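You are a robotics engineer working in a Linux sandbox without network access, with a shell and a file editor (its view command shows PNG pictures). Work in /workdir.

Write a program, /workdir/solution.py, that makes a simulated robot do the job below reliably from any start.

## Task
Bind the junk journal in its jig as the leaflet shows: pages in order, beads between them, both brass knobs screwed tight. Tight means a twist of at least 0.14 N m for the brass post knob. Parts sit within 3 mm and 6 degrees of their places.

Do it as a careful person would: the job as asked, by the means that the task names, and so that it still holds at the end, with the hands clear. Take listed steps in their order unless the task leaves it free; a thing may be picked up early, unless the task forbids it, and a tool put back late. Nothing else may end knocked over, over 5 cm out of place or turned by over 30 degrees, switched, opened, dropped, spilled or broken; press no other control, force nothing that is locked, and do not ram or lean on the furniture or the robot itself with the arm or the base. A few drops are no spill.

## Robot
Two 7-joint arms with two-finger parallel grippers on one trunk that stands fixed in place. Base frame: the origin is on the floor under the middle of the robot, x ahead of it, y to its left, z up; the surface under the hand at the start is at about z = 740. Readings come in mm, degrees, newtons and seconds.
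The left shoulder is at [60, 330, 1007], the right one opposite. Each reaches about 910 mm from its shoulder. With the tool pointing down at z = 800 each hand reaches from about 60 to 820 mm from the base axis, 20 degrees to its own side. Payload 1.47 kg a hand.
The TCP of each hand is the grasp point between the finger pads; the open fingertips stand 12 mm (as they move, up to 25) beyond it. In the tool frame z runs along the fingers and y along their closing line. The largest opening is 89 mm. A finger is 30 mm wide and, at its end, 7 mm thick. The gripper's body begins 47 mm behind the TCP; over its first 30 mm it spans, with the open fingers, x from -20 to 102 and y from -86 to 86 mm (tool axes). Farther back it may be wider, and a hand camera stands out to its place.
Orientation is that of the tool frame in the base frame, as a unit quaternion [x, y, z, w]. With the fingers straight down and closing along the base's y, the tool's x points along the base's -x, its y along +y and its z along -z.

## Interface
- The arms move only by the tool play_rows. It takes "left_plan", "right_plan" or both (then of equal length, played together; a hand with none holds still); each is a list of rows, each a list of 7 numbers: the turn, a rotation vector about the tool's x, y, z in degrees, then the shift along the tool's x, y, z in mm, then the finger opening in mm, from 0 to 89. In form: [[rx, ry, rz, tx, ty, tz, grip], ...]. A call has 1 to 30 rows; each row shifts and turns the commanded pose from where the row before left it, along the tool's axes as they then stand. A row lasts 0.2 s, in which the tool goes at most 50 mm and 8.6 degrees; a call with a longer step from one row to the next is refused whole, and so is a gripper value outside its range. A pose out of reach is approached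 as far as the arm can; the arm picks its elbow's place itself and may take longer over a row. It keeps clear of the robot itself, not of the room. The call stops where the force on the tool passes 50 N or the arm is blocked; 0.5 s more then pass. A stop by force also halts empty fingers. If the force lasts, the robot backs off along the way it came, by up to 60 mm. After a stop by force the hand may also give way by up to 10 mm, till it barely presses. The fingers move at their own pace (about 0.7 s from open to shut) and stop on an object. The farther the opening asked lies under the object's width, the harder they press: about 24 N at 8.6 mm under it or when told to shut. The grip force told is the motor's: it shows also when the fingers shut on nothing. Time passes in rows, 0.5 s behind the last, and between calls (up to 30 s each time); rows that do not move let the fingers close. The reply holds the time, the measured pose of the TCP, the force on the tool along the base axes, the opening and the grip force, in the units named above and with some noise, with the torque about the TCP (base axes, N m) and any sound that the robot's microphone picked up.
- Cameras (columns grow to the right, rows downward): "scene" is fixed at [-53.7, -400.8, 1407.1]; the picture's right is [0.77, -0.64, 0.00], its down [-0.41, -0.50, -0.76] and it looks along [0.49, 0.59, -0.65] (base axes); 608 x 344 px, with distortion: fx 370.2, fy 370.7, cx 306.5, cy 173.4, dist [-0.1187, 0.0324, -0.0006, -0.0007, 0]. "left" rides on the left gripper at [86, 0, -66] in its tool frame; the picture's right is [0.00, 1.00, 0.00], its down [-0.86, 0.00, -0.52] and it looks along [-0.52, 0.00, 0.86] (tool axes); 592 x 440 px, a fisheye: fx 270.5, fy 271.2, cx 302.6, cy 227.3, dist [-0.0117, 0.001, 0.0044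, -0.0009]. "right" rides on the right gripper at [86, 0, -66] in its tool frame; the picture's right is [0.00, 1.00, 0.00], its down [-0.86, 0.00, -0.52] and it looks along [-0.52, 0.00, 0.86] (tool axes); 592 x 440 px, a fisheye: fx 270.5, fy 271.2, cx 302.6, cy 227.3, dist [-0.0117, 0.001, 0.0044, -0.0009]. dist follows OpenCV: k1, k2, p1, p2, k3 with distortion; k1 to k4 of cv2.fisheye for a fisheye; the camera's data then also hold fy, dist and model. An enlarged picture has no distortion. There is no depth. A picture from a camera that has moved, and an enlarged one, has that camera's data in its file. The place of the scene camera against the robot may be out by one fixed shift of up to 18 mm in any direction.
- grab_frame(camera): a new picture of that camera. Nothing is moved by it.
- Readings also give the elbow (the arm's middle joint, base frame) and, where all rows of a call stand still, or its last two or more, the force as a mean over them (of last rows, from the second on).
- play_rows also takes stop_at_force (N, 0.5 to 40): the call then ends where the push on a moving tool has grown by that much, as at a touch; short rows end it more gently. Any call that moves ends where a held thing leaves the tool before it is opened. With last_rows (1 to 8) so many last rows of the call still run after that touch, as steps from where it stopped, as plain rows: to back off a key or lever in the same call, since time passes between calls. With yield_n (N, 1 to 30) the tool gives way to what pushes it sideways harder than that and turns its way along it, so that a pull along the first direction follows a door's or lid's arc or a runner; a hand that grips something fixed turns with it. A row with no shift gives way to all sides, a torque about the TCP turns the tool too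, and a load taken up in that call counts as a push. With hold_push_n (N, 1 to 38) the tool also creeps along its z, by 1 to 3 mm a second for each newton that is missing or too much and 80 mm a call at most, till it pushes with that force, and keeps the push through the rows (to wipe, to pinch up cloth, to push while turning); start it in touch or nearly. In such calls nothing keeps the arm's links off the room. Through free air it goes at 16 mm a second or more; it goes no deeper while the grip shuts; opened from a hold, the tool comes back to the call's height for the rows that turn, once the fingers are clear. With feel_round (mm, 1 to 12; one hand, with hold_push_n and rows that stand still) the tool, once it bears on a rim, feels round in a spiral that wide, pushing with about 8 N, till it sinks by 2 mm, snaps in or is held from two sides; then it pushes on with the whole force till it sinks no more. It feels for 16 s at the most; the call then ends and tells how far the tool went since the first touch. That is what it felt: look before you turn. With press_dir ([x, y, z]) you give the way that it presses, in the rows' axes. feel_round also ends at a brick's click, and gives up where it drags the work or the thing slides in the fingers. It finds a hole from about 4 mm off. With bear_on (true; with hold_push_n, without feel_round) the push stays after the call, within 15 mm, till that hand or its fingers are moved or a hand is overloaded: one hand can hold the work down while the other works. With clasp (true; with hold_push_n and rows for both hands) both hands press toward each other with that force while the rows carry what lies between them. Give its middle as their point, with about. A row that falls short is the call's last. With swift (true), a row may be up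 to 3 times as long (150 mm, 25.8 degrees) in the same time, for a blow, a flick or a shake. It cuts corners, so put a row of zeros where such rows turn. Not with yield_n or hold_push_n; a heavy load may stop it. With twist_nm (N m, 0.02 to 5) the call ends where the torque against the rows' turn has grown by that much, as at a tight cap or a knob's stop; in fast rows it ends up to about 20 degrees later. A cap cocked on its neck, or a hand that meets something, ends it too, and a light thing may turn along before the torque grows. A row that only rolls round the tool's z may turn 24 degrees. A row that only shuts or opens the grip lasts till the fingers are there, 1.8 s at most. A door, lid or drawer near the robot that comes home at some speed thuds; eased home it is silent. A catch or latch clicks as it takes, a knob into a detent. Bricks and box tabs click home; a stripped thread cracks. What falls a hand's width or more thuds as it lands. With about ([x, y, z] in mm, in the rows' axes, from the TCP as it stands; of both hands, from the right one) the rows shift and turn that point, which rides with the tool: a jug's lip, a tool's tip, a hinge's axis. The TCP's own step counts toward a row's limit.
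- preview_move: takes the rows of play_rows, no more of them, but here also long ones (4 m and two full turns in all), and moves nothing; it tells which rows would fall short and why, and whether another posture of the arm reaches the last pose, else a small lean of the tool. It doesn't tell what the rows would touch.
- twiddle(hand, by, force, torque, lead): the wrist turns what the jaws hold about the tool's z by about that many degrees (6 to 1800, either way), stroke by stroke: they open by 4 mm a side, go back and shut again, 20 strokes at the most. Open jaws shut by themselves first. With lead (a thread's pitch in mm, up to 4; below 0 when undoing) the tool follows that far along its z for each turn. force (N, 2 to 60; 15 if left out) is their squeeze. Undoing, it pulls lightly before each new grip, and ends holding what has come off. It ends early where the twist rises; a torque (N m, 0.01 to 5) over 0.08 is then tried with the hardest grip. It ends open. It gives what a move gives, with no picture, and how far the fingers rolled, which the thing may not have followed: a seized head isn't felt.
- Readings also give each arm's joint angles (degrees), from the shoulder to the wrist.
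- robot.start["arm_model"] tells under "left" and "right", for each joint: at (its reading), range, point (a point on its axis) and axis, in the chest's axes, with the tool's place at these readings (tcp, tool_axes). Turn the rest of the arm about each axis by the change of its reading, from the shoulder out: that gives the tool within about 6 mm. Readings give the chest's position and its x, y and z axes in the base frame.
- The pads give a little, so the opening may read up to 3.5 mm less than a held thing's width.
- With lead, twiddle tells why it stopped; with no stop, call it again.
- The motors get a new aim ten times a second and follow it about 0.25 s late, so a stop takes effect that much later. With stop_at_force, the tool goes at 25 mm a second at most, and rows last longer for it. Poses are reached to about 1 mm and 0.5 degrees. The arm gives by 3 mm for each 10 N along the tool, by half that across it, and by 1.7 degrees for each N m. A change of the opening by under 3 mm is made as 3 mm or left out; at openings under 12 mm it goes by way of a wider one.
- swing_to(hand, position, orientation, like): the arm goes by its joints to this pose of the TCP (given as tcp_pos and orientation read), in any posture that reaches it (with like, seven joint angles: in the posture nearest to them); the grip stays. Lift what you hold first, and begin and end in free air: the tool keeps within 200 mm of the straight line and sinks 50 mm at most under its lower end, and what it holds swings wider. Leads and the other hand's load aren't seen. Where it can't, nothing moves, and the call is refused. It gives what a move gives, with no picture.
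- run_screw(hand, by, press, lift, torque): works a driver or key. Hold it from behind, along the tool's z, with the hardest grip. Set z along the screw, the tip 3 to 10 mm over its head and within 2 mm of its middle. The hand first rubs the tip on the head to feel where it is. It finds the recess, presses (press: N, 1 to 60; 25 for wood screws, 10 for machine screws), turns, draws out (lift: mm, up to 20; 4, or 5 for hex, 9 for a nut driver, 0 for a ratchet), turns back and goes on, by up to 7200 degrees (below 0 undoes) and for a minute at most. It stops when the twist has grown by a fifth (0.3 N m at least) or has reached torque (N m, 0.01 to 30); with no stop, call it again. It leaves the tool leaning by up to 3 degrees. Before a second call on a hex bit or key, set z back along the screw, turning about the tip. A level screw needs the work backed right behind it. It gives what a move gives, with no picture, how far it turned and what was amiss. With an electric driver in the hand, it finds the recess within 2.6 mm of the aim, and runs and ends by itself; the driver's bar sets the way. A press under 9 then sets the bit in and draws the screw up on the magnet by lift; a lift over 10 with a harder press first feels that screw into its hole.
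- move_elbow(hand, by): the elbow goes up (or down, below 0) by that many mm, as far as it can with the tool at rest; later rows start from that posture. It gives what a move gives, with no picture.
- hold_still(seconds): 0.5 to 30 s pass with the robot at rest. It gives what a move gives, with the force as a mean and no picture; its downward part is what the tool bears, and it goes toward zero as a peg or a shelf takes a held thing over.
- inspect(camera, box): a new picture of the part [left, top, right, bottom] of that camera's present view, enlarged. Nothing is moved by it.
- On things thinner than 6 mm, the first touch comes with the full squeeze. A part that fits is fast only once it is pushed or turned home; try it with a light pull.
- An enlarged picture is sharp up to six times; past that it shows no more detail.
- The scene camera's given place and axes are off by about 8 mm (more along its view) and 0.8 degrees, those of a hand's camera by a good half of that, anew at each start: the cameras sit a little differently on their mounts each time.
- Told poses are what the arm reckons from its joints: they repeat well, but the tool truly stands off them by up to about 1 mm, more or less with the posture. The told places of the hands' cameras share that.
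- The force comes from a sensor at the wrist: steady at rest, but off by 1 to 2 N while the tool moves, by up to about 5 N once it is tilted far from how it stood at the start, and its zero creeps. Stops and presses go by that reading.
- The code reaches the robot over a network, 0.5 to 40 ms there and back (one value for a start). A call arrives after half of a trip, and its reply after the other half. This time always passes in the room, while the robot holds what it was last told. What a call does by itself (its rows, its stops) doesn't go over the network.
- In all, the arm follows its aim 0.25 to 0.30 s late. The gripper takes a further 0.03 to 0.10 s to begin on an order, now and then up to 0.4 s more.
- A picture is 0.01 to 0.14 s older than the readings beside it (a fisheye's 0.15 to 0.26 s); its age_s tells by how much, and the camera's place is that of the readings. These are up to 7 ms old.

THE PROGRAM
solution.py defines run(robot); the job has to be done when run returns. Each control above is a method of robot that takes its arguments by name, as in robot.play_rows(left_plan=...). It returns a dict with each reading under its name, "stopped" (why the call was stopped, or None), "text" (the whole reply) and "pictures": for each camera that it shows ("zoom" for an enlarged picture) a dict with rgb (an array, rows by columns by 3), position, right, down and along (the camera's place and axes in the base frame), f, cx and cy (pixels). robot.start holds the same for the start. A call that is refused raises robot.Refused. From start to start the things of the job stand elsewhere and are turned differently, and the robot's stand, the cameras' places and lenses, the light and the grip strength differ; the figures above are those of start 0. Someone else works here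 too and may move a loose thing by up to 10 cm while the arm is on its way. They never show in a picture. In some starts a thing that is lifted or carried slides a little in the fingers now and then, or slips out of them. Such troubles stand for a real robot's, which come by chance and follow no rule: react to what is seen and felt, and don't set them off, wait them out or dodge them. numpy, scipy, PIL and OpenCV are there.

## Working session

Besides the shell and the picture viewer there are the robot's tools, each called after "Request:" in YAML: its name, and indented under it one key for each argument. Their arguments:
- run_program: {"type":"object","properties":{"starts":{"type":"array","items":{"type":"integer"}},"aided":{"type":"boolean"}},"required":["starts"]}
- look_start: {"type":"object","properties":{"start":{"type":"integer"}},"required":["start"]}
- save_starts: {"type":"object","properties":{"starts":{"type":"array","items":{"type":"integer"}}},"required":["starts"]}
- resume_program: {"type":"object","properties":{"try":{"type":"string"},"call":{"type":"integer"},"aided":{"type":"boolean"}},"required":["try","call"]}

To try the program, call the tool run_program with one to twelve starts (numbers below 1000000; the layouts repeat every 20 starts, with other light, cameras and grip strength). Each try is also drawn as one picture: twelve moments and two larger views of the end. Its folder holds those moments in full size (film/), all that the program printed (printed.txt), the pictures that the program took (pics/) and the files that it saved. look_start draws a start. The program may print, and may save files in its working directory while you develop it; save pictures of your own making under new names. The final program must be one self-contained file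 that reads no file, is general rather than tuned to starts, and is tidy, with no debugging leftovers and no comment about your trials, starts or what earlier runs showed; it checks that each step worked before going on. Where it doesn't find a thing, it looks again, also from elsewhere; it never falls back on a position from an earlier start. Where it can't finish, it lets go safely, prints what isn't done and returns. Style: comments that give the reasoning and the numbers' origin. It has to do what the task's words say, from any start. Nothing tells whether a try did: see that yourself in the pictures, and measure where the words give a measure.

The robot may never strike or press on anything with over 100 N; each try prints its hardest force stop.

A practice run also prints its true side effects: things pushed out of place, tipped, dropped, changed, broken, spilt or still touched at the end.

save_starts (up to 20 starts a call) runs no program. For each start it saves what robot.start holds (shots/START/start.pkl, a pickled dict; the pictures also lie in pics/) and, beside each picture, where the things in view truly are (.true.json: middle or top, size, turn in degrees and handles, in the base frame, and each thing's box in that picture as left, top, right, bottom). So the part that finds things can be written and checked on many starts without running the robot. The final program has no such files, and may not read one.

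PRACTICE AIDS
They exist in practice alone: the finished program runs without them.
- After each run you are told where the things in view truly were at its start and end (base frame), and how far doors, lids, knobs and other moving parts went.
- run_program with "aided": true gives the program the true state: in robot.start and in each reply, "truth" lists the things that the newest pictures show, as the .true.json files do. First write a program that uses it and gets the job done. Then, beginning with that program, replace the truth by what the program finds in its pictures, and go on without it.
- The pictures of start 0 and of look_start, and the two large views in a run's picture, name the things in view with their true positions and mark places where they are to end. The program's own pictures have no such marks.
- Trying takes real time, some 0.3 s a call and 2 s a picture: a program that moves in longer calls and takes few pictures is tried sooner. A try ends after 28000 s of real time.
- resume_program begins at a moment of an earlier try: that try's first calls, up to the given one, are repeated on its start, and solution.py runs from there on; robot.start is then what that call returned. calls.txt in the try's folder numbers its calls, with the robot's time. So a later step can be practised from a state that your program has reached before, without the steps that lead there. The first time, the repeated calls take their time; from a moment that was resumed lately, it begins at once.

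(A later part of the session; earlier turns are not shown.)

```bash
cd /workdir/dev; sed -n 420,680p src/50_job.py
```

```text
            # Held 18 mm past the post, it leaves the post in the camera's sight.
            axes, aside = spin(yaw - load.held.inverse().yaw), spin(yaw) @ [18.0, 0.0, 0.0]

        def tool(gap, shift=np.zeros(3)):
            place = np.mean(tops, axis=0) + shift + [0.0, 0.0, gap + part.height]
            return Pose(place, axes) @ load.held.inverse()

        self.carry(hand, tool(POST_GAP, aside))
        guess = hand.pose @ load.held
        feet = np.array(tops) - [0.0, 0.0, self.bare]
        view = hand.close_up([*guess(extent(part)), *tops, *feet], 5.0)
        seen = measure(view, part, guess, 4.0, 2.0)
        if not seen:
            raise Miss(f"the {part.name} no longer sits square in the fingers")
        load.held = hand.pose.inverse() @ seen
        if not is_leaf:
            top = measure_post(view, tops[0], min(self.bare, 15.0))
            if top is None:
                raise Miss("the post is not where it was")
            self.jig, tops = Pose(self.jig.p + top - tops[0], self.jig.R), [top]
        return tool

    def slide_down(self, tool, rest):
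        """Lowers the load along the post till it rests, at the gap `rest`. Where it catches on
        the way, a small circle in the air just above lines it up, or nudges the loose jig."""
        hand, name = self.left, self.left.load.part.name
        hand.go(tool(POST_GAP - 3.0))
        hand.go(tool(5.0))
        free = hand.push
        # Slowly over the post's end and the ledge 11 mm under it, where its thread stops.
        stages = [(-14.0, 1.0), (rest + 4.0, 4.0)] if rest < -24.0 else [(rest + 2.2, 1.0)]
        for gap, step in stages:
            for radius in (0.8, 0.8, 1.3, 1.8, None):
                caught = hand.feel(tool(gap), step, 2.0 + step / 2) or hand.push > free + 1.5
                trace_log('lower', gap, caught, tool(0.0).step_to(hand.pose)[:3], hand.readings['left_force'])
                if not caught:
                    break
                if radius is None:
                    raise Miss(f"the {name} caught on the post")
                hand.stir(at_height(tool(0.0), hand.pose.p[2] - 1.5), radius)
        touched = hand.feel(tool(rest - 4.0), 1.0, 3.0)
        trace_log('seated', touched, tool(rest).step_to(hand.pose)[:3], hand.readings['left_force'])
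        if not touched or abs(hand.pose.p[2] - tool(rest).p[2]) > 2.5:
            raise Miss(f"the {name} did not come to rest where it should")

    def thread(self, post):
        """Puts the left hand's load on its post or posts, and keeps hold of it."""
        part = self.left.load.part
        under = self.seat(part, post).p[2] - part.height - BACK_Z - POST_HEIGHT
        for last in (False, False, True):
            try:
                return self.slide_down(self.line_up(post), -KNOB_SINK if part is KNOB else under)
            except Miss as miss:
                trace_log('AGAIN', miss)
                if last or not self.left.holds(part):
                    raise

    def sight_seated(self, part, post):
        """The part's pose if it is seen on its post; a knob may still be up on its thread."""
        seat = self.seat(part, post)
        slack = POST_HEIGHT - self.level - KNOB_SINK if part is KNOB else 0.0
        guess, yaw = raised(seat, slack / 2), self.left.pose.yaw
        # A leaf that has fallen on the posts may stand up by 60 mm over them.
        height = SWING_Z + 76.0 - seat.p[2] if isinstance(part, Leaf) else 170.0
        for more in (0.0, 90.0, -90.0):
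            self.look_down_on(seat(middle_of(part)), height, yaw + more)
            view = self.left.close_up(guess(extent(part)), 10.0)
            seen = measure(view, part, guess, 4.0, 2.0 if isinstance(part, Leaf) else 0.0)
            if seen and (abs(seen.p - guess.p) < [2.5, 2.5, 2.5 + slack / 2]).all():
                return seen
        return None

    def add(self, part, post, again):
        """One bead or leaf, from the tray onto the stack."""
        # What slips out on its way down the posts may well have fallen into its place.
        if again and self.sight_seated(part, post):
            return
        if again and isinstance(part, Leaf):
            self.lay_out(part)                      # it may lie over the posts
        if again or isinstance(part, Leaf):
            self.sight_posts()
        self.fetch(part)
        self.thread(post)
        self.left.release(part)
        if not self.sight_seated(part, post):
            raise Miss(f"the {part.name} is not seen in its place")

    # ---- the knobs ----

    def wound_yaw(self, post):
        """The yaw at which a stroke begins."""
        return self.left.mid_yaw(self.post_top(post)) + STROKE / 2

    def sight_knob(self, post):
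        """Measures the knob on its post. Returns how far it still is from the cover."""
        seat = self.seat(KNOB, post)
        guess = raised(seat, 2.5)
        seen = measure(self.left.close_up(guess(extent(KNOB)), 10.0), KNOB, guess, 5.0)
        if not seen:
            raise Miss("the knob does not show between the fingers")
        self.jig = Pose(self.jig.p + (seen.p - seat.p) * [1, 1, 0], self.jig.R)
        return seen.p[2] - seat.p[2]

    def close_on_knob(self, post, yaw):
        """Shuts on the knob with the fingertips 3 mm over the cover. It is measured from the
        grip's own pose, as a grip off its middle drags the loose jig round. Returns how far
        the knob still is from the cover."""
        hand = self.left

        def around(lift=0.0):
            tips = self.jig([POST_X[post], 0.0, self.level + 3.0 + lift])
            return upright(tips + [0.0, 0.0, finger_reach(2 * KNOB.radius)], yaw)

        hand.order = 2 * KNOB.radius + FINGER_PLAY
        if np.linalg.norm(hand.pose.p - around().p) > 6.0:
            self.travel(hand, around(26.0))
            self.sight_knob(post)
            hand.go(around(20.0))
            if hand.feel(around(), 2.0, 3.0):
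                raise Miss("the fingers met something beside the knob")
        else:
            hand.go(around())
            hand.ease_arm()
        gap = self.sight_knob(post)
        hand.go(around())
        hand.grip(2 * KNOB.radius - SQUEEZE)
        if not hand.holds(KNOB):
            raise Miss("the knob is not in the fingers")
        return gap

    def fit_knob(self, post, again):
        """Puts a knob on its post and runs it down till it is snug: about six turns."""
        hand = self.left
        if not (again and self.sight_seated(KNOB, post)):
            if again:
                self.find_jig()
            self.fetch(KNOB)
            self.thread(post)
            hand.load = None                        # once it has been turned, it cannot be lifted
            hand.screw(STROKE, np.zeros(3), SNUG_NM)
            hand.release(KNOB)
        home = self.post_top(post)
        for _ in range(14):
            gap = self.close_on_knob(post, self.wound_yaw(post))
            # A stroke drags the loose jig by about a millimetre; the next one takes it back.
            snug = hand.screw(STROKE, np.clip(home - self.post_top(post), -2.0, 2.0), SNUG_NM)
            trace_log('stroke', gap, snug, wrap(hand.pose.yaw - self.wound_yaw(post)), hand.readings['left_force'], hand.readings['left_wrist_torque'], hand.readings['left_joint angles'][6])
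            hand.release(KNOB)
            if snug and gap < 1.6:                  # a stroke's 0.6 mm, and 1 mm of doubt
                return
        raise Miss("the knob does not run down its thread")

    def twist(self, post):
        """Turns a snug knob till it resists with the full twist. A stroke of 90 degrees takes
        the pads over two facets, should they slip."""
        hand, slips = self.left, False
        for wanted in TIGHT_NM:
            zero = hand.twist
            self.close_on_knob(post, hand.mid_yaw(self.post_top(post)) + 90.0)
            trace_log('before', hand.pose.yaw, hand.twist, hand.squeeze)
            # The stop counts from the twist that shutting on the facets has left.
            hand.roll([3.0] * 30, twist_nm=max(wanted + zero - hand.twist, 0.05))
            resisted = "torque" in (hand.readings["stopped"] or "")
            trace_log('twist', wanted, zero, resisted, hand.pose.yaw, hand.twist, hand.squeeze, slips)
            if resisted:
                # The stop comes late and the robot backs off from it, so the turn is made good.
                # Slipping pads give a tenth more when they are turned briskly.
                hand.roll([3.0, 8.0, 16.0, *[24.0] * 3, 16.0, 8.0, 3.0] if slips else [3.0, 3.0])
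                trace_log('  after', hand.pose.yaw, hand.twist, hand.squeeze)
                return hand.release(KNOB)
            slips = hand.squeeze < WEAK_GRIP_N
            hand.release(KNOB)
        raise Miss("the knob did not come up to its twist")

    def tighten(self, again):
        if again:
            self.find_jig()
        # Tightening the second knob may ease the first, so each is tried once more.
        for post in (0, 1, 0, 1):
            self.twist(post)

    # ---- the whole ----

    def recover(self):
        """After a miss: what is still held goes back where it lay, and the hands go clear."""
        for hand in (self.right, self.left):
            if hand.load and hand.holds(hand.load.part):
                self.set_down(hand, hand.load.origin)
            elif hand.load:
                self.last_seen[hand.load.part] = (hand.pose @ hand.load.held)(
                    middle_of(hand.load.part))
                hand.load = None
            elif hand.order < hand.opening - 2.0 or hand.opening < 20.0:
                hand.grip(min(hand.opening + FINGER_PLAY + 2.0, 89.0))
            if hand is self.right:
                self.park(hand)
            else:
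                self.travel(hand, at_height(hand.aim, max(hand.aim.p[2], SWING_Z + 5.0)))

    def attempt(self, what, step):
        """Runs step(again) till it goes through. A fit that breaks down on a picture with nothing
        in it counts as a miss too."""
        for count in range(TRIES):
            try:
                if count:
                    self.recover()
                step(count > 0)
                trace_log('DONE', what, self.left.readings['t'], self.left.joints, self)
                return
            except (Miss, ValueError, IndexError, cv2.error) as miss:
                print(f"{what}: {miss}")
                trace_log('MISS', what, miss)
        raise GiveUp(what)

    def bind(self):
        self.survey()
        self.attempt("parking the right hand", lambda again: self.park(self.right))
        self.attempt("calibrating the camera", lambda again: self.calibrate())
        self.attempt("finding the jig", lambda again: self.find_jig())
        for leaf in LEAVES:
            for post in (0, 1):
                self.attempt(f"bead {post + 1} under the {leaf.name}",
                             partial(self.add, BEAD, post))
            self.attempt(f"the {leaf.name}", partial(self.add, leaf, None))
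            self.top_leaf, self.level = leaf, self.level + BEAD.height + leaf.height
        # Both knobs are snug before either is tightened, so that neither drags the cover round.
        for post in (0, 1):
            self.attempt(f"knob {post + 1}", partial(self.fit_knob, post))
        self.attempt("tightening the knobs", self.tighten)

    def withdraw(self):
        """Leaves the hands empty and clear. A load that cannot be put back has been stopped
        by something, so it is let go of there."""
        for _ in range(3):
            try:
                self.recover()
                return self.park(self.left)
            except Miss as miss:
                print(f"withdrawing: {miss}")
            for hand in (self.left, self.right):
                if hand.load:
                    with suppress(Miss):
                        hand.release(hand.load.part)


def run(robot):
    binder = Binder(robot)
    try:
        binder.bind()
        print("The journal is bound and both knobs are tight.")
    except GiveUp as step:
        print(f"Not done: {step}, and all that comes after it.")
    binder.withdraw()
```

```bash
cd /workdir/dev; cat src/30_hand.py; cat build.sh; cat debug_tail.py; cat vz.py; cat t_posts.py; cat rep.sh
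```

```text
# --------------------------------------------------------------------------------------
# One arm with its gripper and camera
# --------------------------------------------------------------------------------------

def upright(place, yaw):
    """A tool pose with the fingers straight down. At yaw 0 they close along the base's y and
    the camera is on the robot's side."""
    return Pose(place, spin(yaw) @ FINGERS_DOWN)


def raised(pose, by):
    return Pose(pose.p + [0.0, 0.0, by], pose.R)


def at_height(pose, z):
    return raised(pose, z - pose.p[2])


def backed(tool, by):
    """A tool pose drawn back along its fingers."""
    return tool @ Pose([0.0, 0.0, -by])


@dataclass
class Load:
    part: object
    held: Pose              # the part's pose in the tool's frame
    origin: Pose            # where it lay when it was taken


class Hand:
    def __init__(self, robot, readings, side):
        self.robot, self.readings, self.side = robot, readings, side
        self.order, self.load = self.opening, None
        self.aim, self.doubt = self.pose, 1.0
        self.shoulder = np.add(readings["chest position"], readings["arm_model"][side]["point"][0])
        picture = readings["pictures"][side]
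        axes = np.array([picture[axis] for axis in ("right", "down", "along")]).T
        camera = Pose(picture["position"], Rotation.from_matrix(axes).as_matrix())
        self.mount = self.pose.inverse() @ camera
        self.first_view = self.view(picture)

    @property
    def pose(self):
        axes = Rotation.from_quat(self.readings[self.side + "_orientation"]).as_matrix()
        return Pose(self.readings[self.side + "_tcp_pos"], axes)

    @property
    def opening(self):
        return self.readings[self.side + "_grip_width"]

    @property
    def squeeze(self):
        return self.readings[self.side + "_grasp_force"]

    @property
    def joints(self):
        return self.readings[self.side + "_joint angles"]

    @property
    def push(self):
        """The upward force on the tool."""
        return self.readings[self.side + "_force"][2]

    @property
    def twist(self):
        """The torque against a clockwise turn, as seen from above."""
        return self.readings[self.side + "_wrist_torque"][2]

    def stretch(self, place):
        return float(np.linalg.norm(place[:2] - self.shoulder[:2]))

    def within_reach(self, place):
        """The nearest place to this one that the hand gets to while pointing down."""
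        away = np.append(place[:2] - self.shoulder[:2], 0.0)
        return place + unit(away) * (np.clip(self.stretch(place), 230.0, REACH - 15.0)
                                     - self.stretch(place))

    def mid_yaw(self, place):
        """The yaw in the middle of the wrist's range: the camera faces away from the shoulder.
        The elbow stands outward, which turns the forearm inward by about 12 degrees."""
        away = place - self.shoulder
        return math.degrees(math.atan2(away[1], away[0])) + np.sign(self.shoulder[1]) * 168.0

    def winding(self, place, yaw):
        """How far from the middle of its range a yaw puts the wrist. Near half a turn either way
        would do, and the way that the wrist is wound now decides."""
        lean = 0.15 * np.sign(self.shoulder[1]) * self.joints[6]
        return lean + wrap(yaw - self.mid_yaw(place) - lean)

    def easy_yaw(self, place, yaw):
        """The nearest yaw that keeps the wrist 25 degrees off its stops."""
        return self.mid_yaw(place) + float(np.clip(self.winding(place, yaw), -150.0, 150.0))

    # ---- moving ----

    def call(self, control, **arguments):
        try:
            reply = getattr(self.robot, control)(**arguments)
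        except self.robot.Refused as refusal:
            raise Miss(f"{control} was refused ({refusal})") from refusal
        self.readings.update(reply)
        return reply

    def play(self, rows, **options):
        """Plays rows of six numbers at the ordered opening; tells whether they were stopped."""
        for first in range(0, len(rows), 30):
            some = self.rounded(rows[first:first + 30])
            plan_rows = [[*row, float(self.order)] for row in some.tolist()]
            reply = self.call("play_rows", **{self.side + "_plan": plan_rows}, **options)
            self.reckon(some, exact=not reply["stopped"] and "hold_push_n" not in options)
            if self.load and not self.holds(self.load.part):
                raise Miss(f"the {self.load.part.name} slipped out of the fingers")
            if reply["stopped"]:
                return True
        return False

    @staticmethod
    def rounded(rows):
        """The robot rounds each shift to 0.1 mm, so each row takes over the remainder."""
        rows, rest = np.array(rows, float), np.zeros(3)
        for row in rows:
            wanted = row[3:] + rest
            row[3:] = np.round(wanted, 1)
            rest = (wanted - row[3:]) @ turn(row[:3])
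        return rows

    def reckon(self, rows, exact):
        """Keeps track of the commanded pose, from which the next rows count. The arm ends each
        move about 0.35 mm off it, anew each time, so steering by the last reading alone would
        add that scatter twice. A one-number Kalman filter blends rows and readings instead;
        `doubt` is its variance in units of that scatter's."""
        for row in rows:
            self.aim = self.aim @ Pose(row[3:], turn(row[:3]))
        off = self.aim.step_to(self.pose)
        way = np.linalg.norm(rows[:, 3:], axis=1).sum()
        if not exact or np.linalg.norm(off[:3]) > 2.5 or np.linalg.norm(off[3:]) > 1.0:
            self.aim, self.doubt = self.pose, 1.0
        elif way > 2.0:
            self.doubt += 0.03 + (way / 250.0) ** 2
            self.doubt /= self.doubt + 1.0
            self.aim = self.aim.moved(self.doubt * off)

    def rows(self, start, end, step):
        """Rows along the straight line between two poses, at most `step` mm and 8 degrees each.
        They turn the way round that the wrist allows."""
        swing = (wrap(self.mid_yaw(end.p) - self.mid_yaw(start.p))
                 + self.winding(end.p, end.yaw) - self.winding(start.p, start.yaw))
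        if abs(swing) > 150.0:
            half = Pose((start.p + end.p) / 2, spin(swing / 2) @ start.R)
            return self.rows(start, half, step) + self.rows(half, end, step)
        twist = Rotation.from_matrix(start.R.T @ end.R).as_rotvec(degrees=True)
        shift = end.p - start.p
        count = math.ceil(max(1.0, np.linalg.norm(shift) / step, np.linalg.norm(twist) / 8.0))
        return [[*twist / count, *(start.R @ turn(twist * i / count)).T @ shift / count]
                for i in range(count)]

    def poses_to(self, target):
        """Poses 10 mm apart along the straight line from here to the target."""
        poses = [self.aim]
        for row in self.rows(self.aim, target, 10.0):
            poses.append(poses[-1] @ Pose(row[3:], turn(row[:3])))
        return poses

    def go(self, *poses, step=40.0):
        """Through free air by way of the poses. Two rows of rest end it, as a picture is up to
        0.26 s old and has to show the hand standing still."""
        for _ in range(3):
            way = (self.aim,) + poses
            rows = [row for a, b in zip(way, way[1:]) for row in self.rows(a, b, step)]
            stopped = self.play(rows + [[0.0] * 6] * 2)
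            off = self.pose.inverse() @ poses[-1]
            if np.linalg.norm(off.p) < 2.5 and Rotation.from_matrix(off.R).magnitude() < 0.02:
                return
            if stopped and "force" in self.readings["stopped"]:
                break
            poses = poses[-1:]
        raise Miss(f"the {self.side} hand did not get to {np.round(poses[-1].p)}")

    def ease_arm(self):
        """Long turns of the wrist draw the elbow aside, till at last the shoulder runs into a
        stop. The upper arm's roll shows it, and lifting the elbow undoes it. Once that arm has
        rolled half round, only a swing by the joints does, which needs free air."""
        if abs(self.joints[2]) <= 25.0:
            return
        self.aim, self.doubt = self.pose, 1.0
        if abs(self.joints[2]) > 90.0 and self.aim.p[2] > SWING_Z:
            x, y, _ = self.aim.p - self.shoulder
            plain = [-math.degrees(math.atan2(y, x)), self.winding(self.aim.p, self.aim.yaw)]
            heading, roll = (np.sign(self.shoulder[1]) * np.array(plain)).tolist()
            with suppress(Miss):
                self.call("swing_to", hand=self.side, position=self.aim.p.tolist(),
                          orientation=self.readings[self.side + "_orientation"],
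                          like=[heading, 0.0, 0.0, 110.0, 0.0, 50.0, roll])
                self.aim = self.pose
        else:
            self.call("move_elbow", hand=self.side, by=60.0)

    def feel(self, target, step, force):
        """Toward the target till the push grows by `force`; tells whether it touched. The stop
        comes 0.25 s late, so the step per row sets how hard the touch gets."""
        return self.play(self.rows(self.aim, target, step), stop_at_force=force)

    def stir(self, centre, radius):
        """Once round a small level circle and back to its centre."""
        way = [self.aim, *(Pose(p, centre.R) for p in ring(centre.p, radius, 8)[0]), centre]
        self.play([row for a, b in zip(way, way[1:]) for row in self.rows(a, b, 2.0)])

    def roll(self, steps, **options):
        """Rolls about the tool's z, clockwise from above, by these degrees a row."""
        self.play([[0.0, 0.0, step, 0.0, 0.0, 0.0] for step in steps], **options)

    def screw(self, degrees, shift, twist):
        """Rolls about the tool's z, clockwise from above, while it sinks by the knobs' pitch and
        shifts level by `shift`. Tells whether the twist stopped it. The rows grow to 16 degrees
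        and fade again over four steps, as a jerk reads like a twist."""
        count = math.ceil(degrees / 16.0) + 3
        ramp = np.minimum(np.minimum(np.arange(count, 0, -1), np.arange(1, count + 1)), 4.0)
        shares = ramp / ramp.sum()
        way = self.aim.R.T @ shift + [0.0, 0.0, KNOB_PITCH * degrees / 360.0]
        return self.play([[0.0, 0.0, share * degrees, *share * way @ spin(done * degrees)]
                          for share, done in zip(shares, np.cumsum(shares) - shares)],
                         twist_nm=twist)

    def grip(self, opening):
        self.order = opening
        self.play([[0.0] * 6] * 2)

    def release(self, part):
        self.load = None
        self.grip(2 * part.radius + FINGER_PLAY)

    def holds(self, part):
        """The pads give, so the opening reads up to 3.5 mm under the width of what they hold."""
        return self.order < self.opening - 2.0 and -4.5 < self.opening - 2 * part.radius < 1.5

    # ---- looking ----

    def view(self, picture):
        return View(picture, self.pose, self.opening, self.mount)

    def wide(self):
        return self.view(self.call("grab_frame", camera=self.side)["pictures"][self.side])

    def close_up(self, points, margin):
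        """An enlarged picture of the points, with `margin` mm round them. After a long move the
        arm creeps on by a millimetre for about a second, and pictures lag the readings."""
        self.call("hold_still", seconds=1.0)
        fisheye = self.view(self.robot.start["pictures"][self.side])
        rows, cols = fisheye.rgb.shape[:2]
        points = np.array(points, float).reshape(-1, 3)
        uv = fisheye.project(points)
        # Under a sixth of the picture's width, enlarging shows no more detail.
        half = np.ptp(uv, axis=0).max() / 2 + margin * fisheye.scale(points.mean(0))
        half = min(max(half, cols / 12), rows / 2)
        middle = np.clip((uv.min(0) + uv.max(0)) / 2, half, [cols - half, rows - half])
        box = [int(v) for v in (*middle - half, *middle + half)]
        return self.view(self.call("inspect", camera=self.side, box=box)["pictures"]["zoom"])


#!/bin/bash
cd /workdir/dev
if [ "$1" = final ]; then cat src/*.py | grep -v "trace_log(" | sed -e :a -e '/^\n*$/{$d;N;ba' -e '}' > ../solution.py
else cat src/*.py debug_tail.py $1 > ../solution.py; fi
python3 -m py_compile ../solution.py && rm -rf ../__pycache__


# ===== development only =====
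import pickle as _pk, time as _time, glob as _glob
_n = [0]
_PARTS = {p.name: p for p in (*LEAVES, BACK, BEAD, KNOB)}
def trace_log(*a):
    def f(x):
        if isinstance(x, np.ndarray): return np.array2string(x, precision=2, suppress_small=True, max_line_width=300)
        if isinstance(x, float): return '%.2f' % x
        if isinstance(x, Binder):
            _pk.dump(dict(mount=(x.left.mount.p, x.left.mount.R), jig=x.jig and (x.jig.p, x.jig.R), level=x.level, top=x.top_leaf.name, border=x.border, home={k.name: (v.p, v.R) for k, v in x.home.items()},
                          seen={k.name: v for k, v in x.last_seen.items()}), open('s%03d.pkl' % _n[0], 'wb'))
            return ''
        return str(x)
    with open('log.txt', 'a') as o: print('#%d' % _n[0], *map(f, a), file=o)
_call = Hand.call
def _logged(self, control, **arguments):
    _n[0] += 1
    reply = _call(self, control, **arguments)
    with open('poses.txt', 'a') as o:
        print(_n[0], control, self.side, reply.get('t'), np.round(self.pose.p, 1), round(self.pose.yaw, 1), self.opening, self.joints, self.readings[self.side + '_force'], self.readings[self.side + '_wrist_torque'], file=o)
    if reply.get('pictures'):
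        pic = list(reply['pictures'].values())[0]
        _pk.dump(dict(rgb=cv2.imencode('.png', pic['rgb'])[1], lens={k: v for k, v in pic.items() if k != 'rgb'}, tool=(self.pose.p, self.pose.R), opening=self.opening, mount=(self.mount.p, self.mount.R)), open('v%03d.pkl' % _n[0], 'wb'))
    if reply.get('stopped') and 'as much as was asked' not in reply['stopped'] and 'torque grew' not in reply['stopped']: trace_log('STOP', reply['stopped'])
    for line in reply['text'].split('\n'):
        if any(w in line for w in ('sound', 'hear', 'thud', 'click', 'crack')): trace_log('SOUND', line)
        elif ('out of reach' in line or 'short' in line) and control == 'play_rows': trace_log('SHORT', line)
    return reply
Hand.call = _logged
def resumed(robot, run, start, call):
    """A Binder on a resumed try, whose robot.start has no pictures."""
    s0 = _pk.load(open('/workdir/shots/%d/start.pkl' % (start % 20), 'rb'))
    class P:
        def __getattr__(self, n): return getattr(robot, n)
    p = P(); p.start = s0
    b = Binder(p)
    b.left.readings.update({k: v for k, v in robot.start.items() if k != 'pictures'})
    for h in (b.left, b.right):
        h.aim = h.pose; h.order = h.opening
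    d = _pk.load(open('/workdir/runs/%03d_start%d/s%03d.pkl' % (run, start, call), 'rb'))
    b.left.mount = Pose(*d['mount']); b.jig = d['jig'] and Pose(*d['jig']); b.level = d['level']; b.top_leaf = _PARTS[d['top']]; b.border = d['border']
    b.last_seen = {_PARTS[k]: v for k, v in d['seen'].items()}
    b.blocked = []
    b.home = {_PARTS[k]: Pose(*v) for k, v in d.get('home', {}).items()}
    return b
import pickle, cv2, numpy as np, glob, sys
np.set_printoptions(suppress=True,linewidth=200,precision=2)
import types
S=types.ModuleType('S'); sys.modules['S']=S
exec(compile(''.join(open(f).read() for f in sorted(glob.glob('/workdir/dev/src/*.py'))),'S','exec'),S.__dict__)
from S import *
A0=np.array([[0,1,0],[-.8562,0,-.5166],[-.5166,0,.8562]]).T
M0=Pose([86,0,-66.4],Rotation.from_matrix(A0).as_matrix())
def wr(name,im): cv2.imwrite('/workdir/view/'+name+'.png',np.ascontiguousarray(im[...,::-1]).astype(np.uint8) if im.ndim==3 else im)
def oldview(path,mount,opening=89):
    r=pickle.load(open(path,'rb')); return View(list(r['pictures'].values())[0],Pose(*r['pose']),opening,mount)
def draw(view,items,k=1,crop=None):
    im=cv2.resize(view.rgb,None,fx=k,fy=k,interpolation=cv2.INTER_CUBIC).clip(0,255).astype(np.uint8)
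    for outline,pose in items:
        P,uv,n,g=visible_edges(view,outline,pose)
        for p,gi in zip(uv,g):
            q=np.round((p+.5)*k-.5).astype(int); im[max(q[1],0):q[1]+1+(k>1),max(q[0],0):q[0]+1+(k>1)]=[(255,0,0),(255,0,255),(0,255,0),(0,255,255)][gi%4]
    return im
S.trace_log=lambda *a: None
def rundir(run,start=None):
    return glob.glob('/workdir/runs/%03d_start%s'%(int(run),'*' if start is None else start))[0]
def loadview(d,k):
    d=pickle.load(open('%s/v%03d.pkl'%(d,k),'rb')); pic=dict(d['lens'])
    pic['rgb']=d['rgb'] if d['rgb'].ndim==3 else cv2.imdecode(d['rgb'],1)
    return View(pic,Pose(*d['tool']),d['opening'],Pose(*d['mount']))
def runviews(d):
    return {k:loadview(d,k) for k in sorted(int(v.split('/v')[-1][:-4]) for v in glob.glob(d+'/v[0-9]*.pkl'))}
def sheet(ims,cols):
    h=max(i.shape[0] for i in ims); w=max(i.shape[1] for i in ims)
    ims=[np.pad(i.astype(np.uint8),((0,h-i.shape[0]),(0,w-i.shape[1]),(0,0))) for i in ims]
    while len(ims)%cols: ims.append(ims[0]*0)
    return np.vstack([np.hstack(ims[i:i+cols]) for i in range(0,len(ims),cols)])
def picview(d,k,opening=27.0,mount=None):
    import json
    f=glob.glob('%s/pics/%03d_*.json'%(d,k))[0]; j=json.load(open(f)); j['rgb']=cv2.imread(f[:-5]+'.png')[...,::-1].copy()
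    cam=Pose(j['position'],Rotation.from_matrix(np.array([j[a] for a in ('right','down','along')]).T).as_matrix())
    return View(j,cam@M0.inverse(),opening,M0 if mount is None else mount)
def picmount(d,z=748.):
    """The calibrated mount of a try that has no log, from its pictures."""
    import os
    if os.path.exists(d+('/mount%.1f.pkl'%z)): return Pose(*pickle.load(open(d+('/mount%.1f.pkl'%z),'rb')))
    ks=sorted(int(f.split('/')[-1][:3]) for f in glob.glob(d+'/pics/*_zoom.png'))
    w=min(int(f.split('/')[-1][:3]) for f in glob.glob(d+'/pics/*_left.png') if '000_' not in f)
    v=picview(d,ks[0],89); c=v.on_level(v.camera([ (296-v.lens['cx'])/v.lens['f'],(296-v.lens['cy'])/v.lens['f'],1]),748)
    found=find_leaves(picview(d,w,89),LEAVES[:4],c,LOOK_HALF,748.)
    page=min(found,key=lambda l:np.linalg.norm(found[l][1](middle_of(l))-c)); pose=found[page][1]; sight=[]
    for k in ks[1:9]:
        v=picview(d,k,89); seen=S.measure(v,page,pose,14.,2.)
        if seen: pose=Pose(seen.p,spin(seen.yaw)); sight.append((v.tool,v.camera.inverse()@seen))
    m,mis=solve_mount(M0,sight,z); print(d,page.name,mis,M0.step_to(m))
    pickle.dump((m.p,m.R),open(d+('/mount%.1f.pkl'%z),'wb')); return m
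from vz import *
import re
def state(d,k):
    ks=[int(f[-7:-4]) for f in glob.glob(d+'/s[0-9][0-9][0-9].pkl') if int(f[-7:-4])<k]
    return pickle.load(open(d+'/s%03d.pkl'%max(ks),'rb'))
cases=[]
for d in sorted(glob.glob('/workdir/runs/05[37]_*')):
    log=open(d+'/log.txt').read(); pz=float(re.search(r'mount (\S+)',log)[1])
    for m in re.finditer(r'#(\d+)\s+posts ',log):
        k=int(m[1]); st=state(d,k); lv=st['level']
        done=[l for l in log.split('\n') if ' DONE ' in l and int(l.split()[0][1:])<k]
        lv=11.0*sum('DONE the' in l for l in done)
        cases.append((d[-7:],k,pz,loadview(d,k),Pose(*st['jig']),float(np.clip(POST_HEIGHT-lv-12,7,25))))
for s,ks,bare,xy in ((101,(419,430,450,464,487,503,530),19.5,(524.9,271.6)),(103,(501,511,532,543,564,574),8.5,(475.2,222.3))):
    d=rundir(60,s); m=picmount(d,747.2)
    for k in ks: cases.append((str(s),k,747.2,picview(d,k,27,m),Pose([*xy,BACK_Z]),bare))
R=[]
for n,k,pz,v,jig,bare in cases:
    ol=partial(posts_outline,bare=bare)
    st=search(v,ol,[Pose(jig.p,spin(a)@jig.R) for a in np.arange(-4,4.1,1.)],4,.5)
    r=[]
    for zs,reach in ((0,(.9,.6,.4)),(1.5,(.9,.6,.4)),(1.5,(1.2,.9,.6,.4))):
        p=fit([v],ol,st,(3,3,zs,0,0,3),reach); r+=[*jig.step_to(p)[:3],support(v,ol,p).reshape(2,2).mean(1).min()]
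    R.append([pz,*r])
    if min(r[3],r[7],r[11])<.6: print(n,k,pz,np.array(r))
R=np.array(R)
for i in (4,8,12): print(np.percentile(R[:,i],[0,5,25,50]))
print(R[:,7].mean(),R[:,7].std(),np.polyfit(R[:,0]-748,R[:,7],1),np.percentile(abs(R[:,5:7]-R[:,1:3]),[50,90,100],axis=0))
#!/bin/bash
# short report of a run's tries
for d in $(ls -d /workdir/runs/$(printf %03d $1)_* | sort -t t -k3 -n); do echo "== $(basename $d): $(grep -c DONE $d/log.txt) done, catches $(grep -c 'lower.*True' $d/log.txt); $(tail -1 $d/printed.txt)"; grep -E "MISS|AGAIN|STOP|SOUND|SHORT" $d/log.txt | cut -c1-190 | head -${2:-8}; done
```

```bash
cd /workdir/dev; cat src/10_vision.py
```

```text
# --------------------------------------------------------------------------------------
# Geometry
# --------------------------------------------------------------------------------------

def spin(degrees):
    """The matrix of a turn about z."""
    return turn([0.0, 0.0, degrees])


def turn(vector):
    """The matrix of a rotation vector in degrees."""
    return Rotation.from_rotvec(np.radians(vector)).as_matrix()


def wrap(degrees):
    return (degrees + 180.0) % 360.0 - 180.0


def unit(v):
    return v / (np.linalg.norm(v, axis=-1, keepdims=True) + 1e-12)


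class Pose:
    """A place `p` and axes `R` (columns). Called with local points, it gives outer ones."""

    def __init__(self, p, R=None):
        self.p = np.array(p, float)
        self.R = np.eye(3) if R is None else np.array(R, float)

    def __call__(self, points):
        return np.asarray(points, float) @ self.R.T + self.p

    def __matmul__(self, other):
        return Pose(self(other.p), self.R @ other.R)

    def inverse(self):
        return Pose(-self.R.T @ self.p, self.R.T)

    def moved(self, step):
        """Shifted by step[:3] and turned about its own origin by step[3:] (outer axes)."""
        return Pose(self.p + step[:3], turn(step[3:6]) @ self.R)

    def step_to(self, other):
        return np.r_[other.p - self.p,
                     Rotation.from_matrix(other.R @ self.R.T).as_rotvec(degrees=True)]

    @property
    def yaw(self):
        return math.degrees(math.atan2(-self.R[0, 1], self.R[1, 1]))

    @property
    def tilt(self):
        return math.degrees(math.acos(min(1.0, abs(self.R[2, 2]))))


# --------------------------------------------------------------------------------------
# Pictures
# --------------------------------------------------------------------------------------

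class View:
    """A hand camera's picture (fisheye or enlarged) with the hand's state at that moment."""

    def __init__(self, picture, tool, opening, mount):
        self.rgb = picture["rgb"].astype(np.float32)
        self.lens = {k: v for k, v in picture.items() if k != "rgb"}
        self.tool, self.opening = tool, opening
        self.camera = tool @ mount
        self.smooth = cv2.GaussianBlur(self.rgb, (0, 0), 0.9)

    def project(self, points):
        lens = self.lens
        x, y, z = np.moveaxis(self.camera.inverse()(points), -1, 0)
        if lens.get("model") == "fisheye":
            r = np.hypot(x, y) + 1e-9
            a = np.arctan2(r, z)
            scale = a * np.polyval([*lens["dist"][::-1], 1.0], a * a) / r
        else:
            scale = 1.0 / np.maximum(z, 1e-3)
        return np.stack([lens["cx"] + lens["f"] * x * scale,
                         lens["cy"] + lens.get("fy", lens["f"]) * y * scale], -1)

    def scale(self, point):
        """Pixels per mm at a point."""
        across = self.project(np.array([point, point + self.camera.R[:, 0]]))
        return float(np.linalg.norm(across[1] - across[0]))

    def on_level(self, point, z):
        """Where the sight of a point crosses the level z."""
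        eye = self.camera.p
        return eye + (point - eye) * (z - eye[2]) / (point[2] - eye[2])

    def shows(self, points, margin=3.0):
        """Which points lie in the picture and are not behind the hand's own fingers or body."""
        uv = self.project(points)
        rows, cols = self.rgb.shape[:2]
        seen = (uv > margin).all(-1) & (uv < [cols - 1 - margin, rows - 1 - margin]).all(-1)
        if self.lens.get("model") == "fisheye":
            centre = [self.lens["cx"], self.lens["cy"]]
            seen &= np.linalg.norm(uv - centre, axis=-1) < FISHEYE_CIRCLE - margin
        to_tool = self.tool.inverse()
        eye = to_tool(self.camera.p)
        sight = to_tool(points) - eye
        half, tip = self.opening / 2, finger_reach(self.opening)
        for x in (16.0, 5.0, -5.0, -16.0):
            part = (x - eye[0]) / np.minimum(sight[..., 0], -1e-6)
            y = np.abs(eye[1] + part * sight[..., 1])
            back = tip - (eye[2] + part * sight[..., 2])
            thick = np.interp(back, *FINGER_PROFILE)
            finger = (back > -1.0) & (y > half - 1.0) & (y < half + thick)
            seen &= ~((part < 1.0) & (finger | (back > 45.0) & (y < 75.0)))
        return seen

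    @staticmethod
    def sample(image, uv):
        uv = uv.astype(np.float32)
        return cv2.remap(image, uv[..., 0], uv[..., 1], cv2.INTER_LINEAR,
                         borderMode=cv2.BORDER_REPLICATE)

    def colour(self, points):
        """The median colour at those of the points that show, or None."""
        points = points[self.shows(points)]
        if len(points) < 3:
            return None
        return np.median(self.sample(self.smooth, self.project(points)[None])[0], axis=0)


# --------------------------------------------------------------------------------------
# Edge models. An outline is a function of the eye's place in the thing's own frame. It
# returns groups of edge points, each with the edge's direction there.
# --------------------------------------------------------------------------------------

def ring(centre, radius, count):
    a = (np.arange(count) + 0.5) * 2 * np.pi / count
    out = np.stack([np.cos(a), np.sin(a), 0 * a], 1)
    return np.array(centre, float) + radius * out, np.cross([0, 0, 1.0], out)


def stretch(a, b, count):
    a, b = np.array(a, float), np.array(b, float)
    return np.linspace(a, b, count), np.tile(unit(b - a), (count, 1))


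def brink(edge, eye, hollow=False):
    """The part of a face's counterclockwise rim whose wall the eye cannot see. Only there is
    the rim a single clean edge; elsewhere the wall's foot runs close beside it."""
    points, along = edge
    outward = np.cross(along, [0, 0, 1.0]) * (-1 if hollow else 1)
    hidden = (outward * unit(eye - points)).sum(1) < 0.03
    return points[hidden], along[hidden]


def join(edges):
    return tuple(np.concatenate(part) for part in zip(*edges))


def sides(low, high, z, inset, count):
    """The four sides of a rectangle, counterclockwise, without their ends."""
    (x0, y0), (x1, y1) = low, high
    return [stretch([x0 + inset, y0, z], [x1 - inset, y0, z], count),
            stretch([x1, y0 + inset, z], [x1, y1 - inset, z], count),
            stretch([x1 - inset, y1, z], [x0 + inset, y1, z], count),
            stretch([x0, y1 - inset, z], [x0, y0 + inset, z], count)]


def flanks(foot, radius, low, high, eye, count):
    """The two lines along which the eye's sight grazes an upright cylinder."""
    toward = (eye - foot)[:2]
    aside = math.acos(min(1.0, radius / np.linalg.norm(toward)))
    edges = []
    for a in math.atan2(toward[1], toward[0]) + np.array([-aside, aside]):
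        at = foot + radius * np.array([math.cos(a), math.sin(a), 0.0])
        edges.append(stretch(at + [0, 0, low], at + [0, 0, high], count))
    return join(edges)


def post_outline(eye, bare, top=(0.0, 0.0, 0.0)):
    """A post, from its top: the flanks over `bare` mm, and the flat dome, which is a ball
    once heights are stretched."""
    top = np.array(top, float)
    centre, stretched = top - [0, 0, POST_DOME], np.array([1.0, 1.0, POST_RADIUS / POST_DOME])
    sight = unit((eye - centre) * stretched)
    side = unit(np.cross(sight, [0, 0, 1.0]))
    up = np.cross(side, sight)
    a = np.linspace(0.05, np.pi - 0.05, 24)[:, None]
    dome = (centre + POST_RADIUS * (np.cos(a) * side + np.sin(a) * up) / stretched,
            unit((np.cos(a) * up - np.sin(a) * side) / stretched))
    return [flanks(top, POST_RADIUS, -bare, -POST_DOME, eye, 16), dome]


def posts_outline(eye, bare):
    """Both posts, in the jig's frame."""
    return [group for x in POST_X for group in post_outline(eye, bare, (x, 0.0, POST_HEIGHT))]


def button_dots(leaf):
    return [ring([x, BUTTON_Y + y, leaf.button_height - DOT_DEPTH], DOT_RADIUS, 8)
            for x in (-DOT_OFFSET, DOT_OFFSET) for y in (-DOT_OFFSET, DOT_OFFSET)]


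def jig_outline(eye):
    """The empty jig: the back cover's rim between the corner blocks, its button, the posts."""
    rim = sides(*BACK.corners, -BACK_BEVEL, JIG_BLOCK, 24)
    return [join([brink(side, eye) for side in rim]), join(button_dots(BACK)),
            *posts_outline(eye, POST_HEIGHT - 20.0)]


def leaf_outline(leaf, eye):
    """A page or cover: its rim, its white scrap, its two holes and its button's dots."""
    rim = [brink(side, eye) for side in sides(*leaf.corners, 0.0, 8.0, 22)]
    scrap = Pose([0.0, SCRAP_Y, 0.0], spin(leaf.scrap_turn))
    points, along = join(sides(-SCRAP_HALF, SCRAP_HALF, 0.0, 2.0, 18))
    holes = [brink(ring([x, 0, 0], HOLE_RADIUS, 32), eye, hollow=True) for x in POST_X]
    return [join(rim), (scrap(points), along @ scrap.R.T), join(holes), join(button_dots(leaf))]


def facing(edge, eye, least):
    """The part of a counterclockwise ring that turns toward the eye by more than `least`."""
    points, along = edge
    near = (np.cross(along, [0, 0, 1.0])[:, :2] * unit((eye - points)[:, :2])).sum(1) > least
    return points[near], along[near]


def bead_outline(eye):
    """A bead, from the middle of its top: the bore's rim, the two rims of the upper bevel and
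    the wall's foot. On the far side the bevel's rims run together, so they are left out."""
    return [ring([0, 0, 0], BEAD_BORE, 40),
            facing(ring([0, 0, -BEAD_BEVEL], BEAD_WALL, 64), eye, -0.5),
            facing(ring([0, 0, 0], BEAD_WALL - BEAD_BEVEL, 40), eye, -0.5),
            facing(ring([0, 0, BEAD_BEVEL - BEAD.height], BEAD_WALL, 48), eye, 0.2)]


def knob_outline(eye):
    """A knob, from the middle of its top: the two rims of its bevel."""
    return [ring([0, 0, 0], KNOB_WALL - KNOB_BEVEL, 64),
            facing(ring([0, 0, -KNOB_BEVEL], KNOB_WALL, 64), eye, -0.3)]


def askew_outline(puck, eye):
    """A bead or knob from any side, about its middle: its flanks, the rims of its two faces and
    its bore, which a knob has only below."""
    half, bevel = math.copysign(puck.height / 2, eye[2]), math.copysign(BEAD_BEVEL, eye[2])
    edges = [flanks(np.zeros(3), puck.radius, bevel - half, half - bevel, eye, 8),
             ring([0, 0, half - bevel / 2], puck.radius - BEAD_BEVEL / 2, 40),
             facing(ring([0, 0, bevel - half], puck.radius, 40), eye, 0.1)]
    if abs(unit(eye)[2]) > 0.25 and (puck is BEAD or eye[2] < 0.0):
        edges.append(ring([0, 0, half], BEAD_BORE, 24))
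    return edges


# --------------------------------------------------------------------------------------
# Fitting edge models to pictures
# --------------------------------------------------------------------------------------

def visible_edges(view, outline, pose):
    """The outline's points that show: (local points, pixels, pixel normals, group numbers)."""
    groups = outline(pose.inverse()(view.camera.p))
    points, along = join(groups)
    group = np.concatenate([np.full(len(g[0]), i) for i, g in enumerate(groups)])
    keep = view.shows(pose(points))
    points, along, group = points[keep], along[keep], group[keep]
    uv = view.project(pose(points))
    tangent = unit(view.project(pose(points + 0.1 * along)) - uv)
    return points, uv, tangent[:, ::-1] * [1, -1], group


def nearest_steps(view, uv, normal, reach):
    """Across each expected edge, the strongest colour step within `reach` pixels, nearer
    ones preferred: (its offset in pixels, its steepness in grey levels a pixel)."""
    s = np.arange(-math.ceil(2 * reach) - 2, math.ceil(2 * reach) + 3) * 0.5
    line = uv[:, None] + s[:, None] * normal[:, None]
    tangent = (normal[:, ::-1] * [1, -1])[:, None]
    profile = sum(view.sample(view.smooth, line + k * tangent) for k in (-1, 0, 1)) / 3
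    steep = np.linalg.norm(profile[:, 2:] - profile[:, :-2], axis=2)
    left, mid, right = steep[:, :-2], steep[:, 1:-1], steep[:, 2:]
    s = s[2:-2]
    merit = np.where((mid >= left) & (mid > right), mid, 0.0) * np.exp(-(s / reach) ** 2)
    at = np.arange(len(uv)), merit.argmax(1)
    bend = np.minimum(left[at] - 2 * mid[at] + right[at], -1e-6)
    offset = s[at[1]] + 0.5 * np.clip(0.5 * (left[at] - right[at]) / bend, -1, 1)
    return offset, np.where(merit[at] > 0, mid[at], 0.0)


def trace(view, outline, pose, reach_mm):
    """Finds the outline's edges near where the pose puts them. Returns a function that gives
    their weighted misfit in mm for another pose."""
    points, uv, normal, _ = visible_edges(view, outline, pose)
    if not len(points):
        return lambda other: np.zeros(0)
    scale = view.scale(pose(points.mean(0)))
    offset, steep = nearest_steps(view, uv, normal, max(1.5, reach_mm * scale))
    found = uv + offset[:, None] * normal
    weight = steep ** 2 / (steep ** 2 + FAINT_EDGE ** 2) / scale
    return lambda other: weight * ((view.project(other(points)) - found) * normal).sum(1)


def support(view, outline, pose):
    """For each group of the outline, the share of its points in view that lie on an edge."""
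    points, uv, normal, group = visible_edges(view, outline, pose)
    count = len(outline(pose.inverse()(view.camera.p)))
    if not len(points):
        return np.zeros(count)
    near = max(1.0, 0.25 * view.scale(pose(points.mean(0))))
    offset, steep = nearest_steps(view, uv, normal, 2.5 * near)
    good = (np.abs(offset) < near) & (steep > FAINT_EDGE)
    return np.bincount(group, good, count) / np.maximum(np.bincount(group, None, count), 6)


def solve(misfit, spread, reach_mm):
    """The step of least robust misfit. `spread` is how far each unknown may be expected to
    stray (0 holds it); misfit(step) returns the edges' misfit and the unknowns' strayings."""
    spread = np.array(spread, float)
    free = spread > 0
    soft = max(0.12, 0.25 * reach_mm)

    def residuals(x):
        step = np.zeros(len(spread))
        step[free] = x
        edges, stray = misfit(step)
        robust = np.sign(edges) * np.sqrt(np.log1p((edges / soft) ** 2))
        return np.concatenate([robust, stray[free] / spread[free]])

    step = np.zeros(len(spread))
    step[free] = least_squares(residuals, step[free], max_nfev=15).x
    return step


def fit(views, outline, start, spread, reaches=(1.5, 0.8, 0.4)):
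    """Draws a pose onto the edges in the views, with an ever shorter reach (mm)."""
    total = np.zeros(6)
    for reach in reaches:
        traces = [trace(view, outline, start.moved(total), reach) for view in views]

        def misfit(step):
            pose = start.moved(total + step)
            return np.concatenate([t(pose) for t in traces]), total + step

        total = total + solve(misfit, spread, reach)
    return start.moved(total)


def search(view, outline, poses, span, pitch):
    """Of the given poses, each also shifted level on a grid of +-span mm, the one whose outline
    lies best on edges of the right direction. This gives `fit` a start that it can trust."""
    grid = np.arange(-span, span + 1e-6, pitch)
    shifts = np.stack(np.meshgrid(grid, grid, [0.0]), -1).reshape(-1, 3)
    blur = max(1.0, 0.5 * pitch * view.scale(poses[0].p))
    image = cv2.GaussianBlur(view.rgb, (0, 0), blur)
    slopes = [cv2.Sobel(image, cv2.CV_32F, *d, scale=blur / 8) for d in ((1, 0), (0, 1))]
    best, best_merit = poses[0], -np.inf
    for pose in poses:
        points, _, normal, _ = visible_edges(view, outline, pose)
        if len(points) < 12:
            continue
        uv = view.project(pose(points) + shifts[:, None])
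        du, dv = (view.sample(slope, uv) for slope in slopes)
        nu, nv = normal.astype(np.float32).T[..., None]
        across = np.linalg.norm(du * nu + dv * nv, axis=2)
        lengthwise = np.linalg.norm(du * nv - dv * nu, axis=2)
        merit = ((across - lengthwise) / (across + lengthwise + 3 * FAINT_EDGE)).mean(1)
        if merit.max() > best_merit:
            best_merit, best = merit.max(), Pose(pose.p + shifts[merit.argmax()], pose.R)
    return best
```

```bash
cd /workdir/runs/060_start105; cat printed.txt; ls pics | grep png | tr '\n' ' '; head -3 calls.txt | cut -c1-250; sed -n '480,492p' calls.txt | cut -c1-220; cat ../060_start101/printed.txt; cat ../060_start103/printed.txt
```

```text
the front cover: the front cover caught on the post
the front cover: the front cover no longer sits square in the fingers
the front cover: the front cover no longer sits square in the fingers
knob 2: the knob is no longer where it was
knob 2: the knob is no longer where it was
knob 2: the knob is no longer where it was
The journal is bound and both knobs are tight.
000_left.png 000_right.png 000_scene.png 005_left.png 008_zoom.png 011_zoom.png 015_zoom.png 019_zoom.png 022_zoom.png 026_zoom.png 030_zoom.png 033_zoom.png 037_zoom.png 045_left.png 049_zoom.png 052_left.png 055_zoom.png 061_zoom.png 070_zoom.png 081_zoom.png 085_left.png 087_zoom.png 092_zoom.png 1005_zoom.png 1009_zoom.png 1017_zoom.png 101_zoom.png 1021_zoom.png 1029_zoom.png 1033_zoom.png 1041_zoom.png 1045_zoom.png 111_zoom.png 117_zoom.png 123_left.png 125_zoom.png 132_zoom.png 140_zoom.png 151_zoom.png 155_left.png 157_zoom.png 161_zoom.png 169_zoom.png 184_zoom.png 187_left.png 189_zoom.png 196_zoom.png 203_zoom.png 216_zoom.png 221_zoom.png 225_left.png 227_zoom.png 232_zoom.png 241_zoom.png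 252_zoom.png 256_left.png 259_zoom.png 264_zoom.png 272_zoom.png 281_zoom.png 283_left.png 285_zoom.png 290_zoom.png 297_zoom.png 307_zoom.png 312_zoom.png 316_left.png 319_zoom.png 325_zoom.png 333_zoom.png 343_zoom.png 346_left.png 348_zoom.png 353_zoom.png 361_zoom.png 371_zoom.png 374_left.png 376_zoom.png 380_zoom.png 388_zoom.png 398_zoom.png 403_zoom.png 409_left.png 411_zoom.png 417_zoom.png 424_zoom.png 433_zoom.png 437_left.png 439_zoom.png 443_zoom.png 451_zoom.png 459_zoom.png 461_left.png 463_zoom.png 467_zoom.png 475_zoom.png 483_zoom.png 487_zoom.png 491_left.png 494_zoom.png 498_zoom.png 506_zoom.png 521_zoom.png 535_zoom.png 556_zoom.png 559_zoom.png 562_zoom.png 564_left.png 566_zoom.png 572_zoom.png 576_left.png 578_zoom.png 582_zoom.png 590_zoom.png 595_zoom.png 601_zoom.png 611_zoom.png 614_zoom.png 617_zoom.png 619_left.png 621_zoom.png 626_zoom.png 631_left.png 633_zoom.png 637_zoom.png 645_zoom.png 648_zoom.png 651_zoom.png 661_zoom.png 664_zoom.png 667_zoom.png 669_left.png 671_zoom.png 676_zoom.png 680_left.png 682_zoom.png 686_zoom.png 695_zoom.png 703_zoom.png 706_left.png 708_zoom.png 713_zoom.png 727_left.png 729_zoom.png 733_zoom.png 741_zoom.png 753_zoom.png 762_zoom.png 770_zoom.png 778_zoom.png 787_zoom.png 795_zoom.png 803_zoom.png 810_left.png 812_zoom.png 820_zoom.png 826_zoom.png 829_zoom.png 832_zoom.png 834_left.png 837_zoom.png 840_left.png 842_zoom.png 849_zoom.png 855_zoom.png 858_zoom.png 862_zoom.png 864_left.png 867_zoom.png 869_left.png 871_zoom.png 877_zoom.png 884_zoom.png 887_zoom.png 890_zoom.png 892_left.png 895_zoom.png 897_left.png 899_zoom.png 905_zoom.png 920_left.png 922_zoom.png 926_zoom.png 935_zoom.png 948_zoom.png 957_zoom.png 965_zoom.png 973_zoom.png 981_zoom.png 989_zoom.png 998_zoom.png 1 8.5 s move_elbow
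2 10.3 s play_rows
3 13.4 s play_rows
480 864.5 s play_rows
481 866.1 s play_rows
482 867.6 s hold_still
483 867.6 s inspect
484 869.0 s play_rows
485 870.2 s play_rows
486 872.5 s play_rows
487 874.8 s play_rows
488 876.4 s play_rows
489 878.9 s play_rows
490 880.3 s play_rows
491 882.9 s play_rows
492 884.2 s play_rows
bead 1 under the brown page: the bead slipped out of the fingers
the brown page: the posts do not show
the brown page: the posts do not show
the brown page: the posts do not show
The journal is bound and both knobs are tight.
bead 2 under the brown page: the bead is no longer where it was
the front cover: the posts do not show
the front cover: the posts do not show
The journal is bound and both knobs are tight.
```

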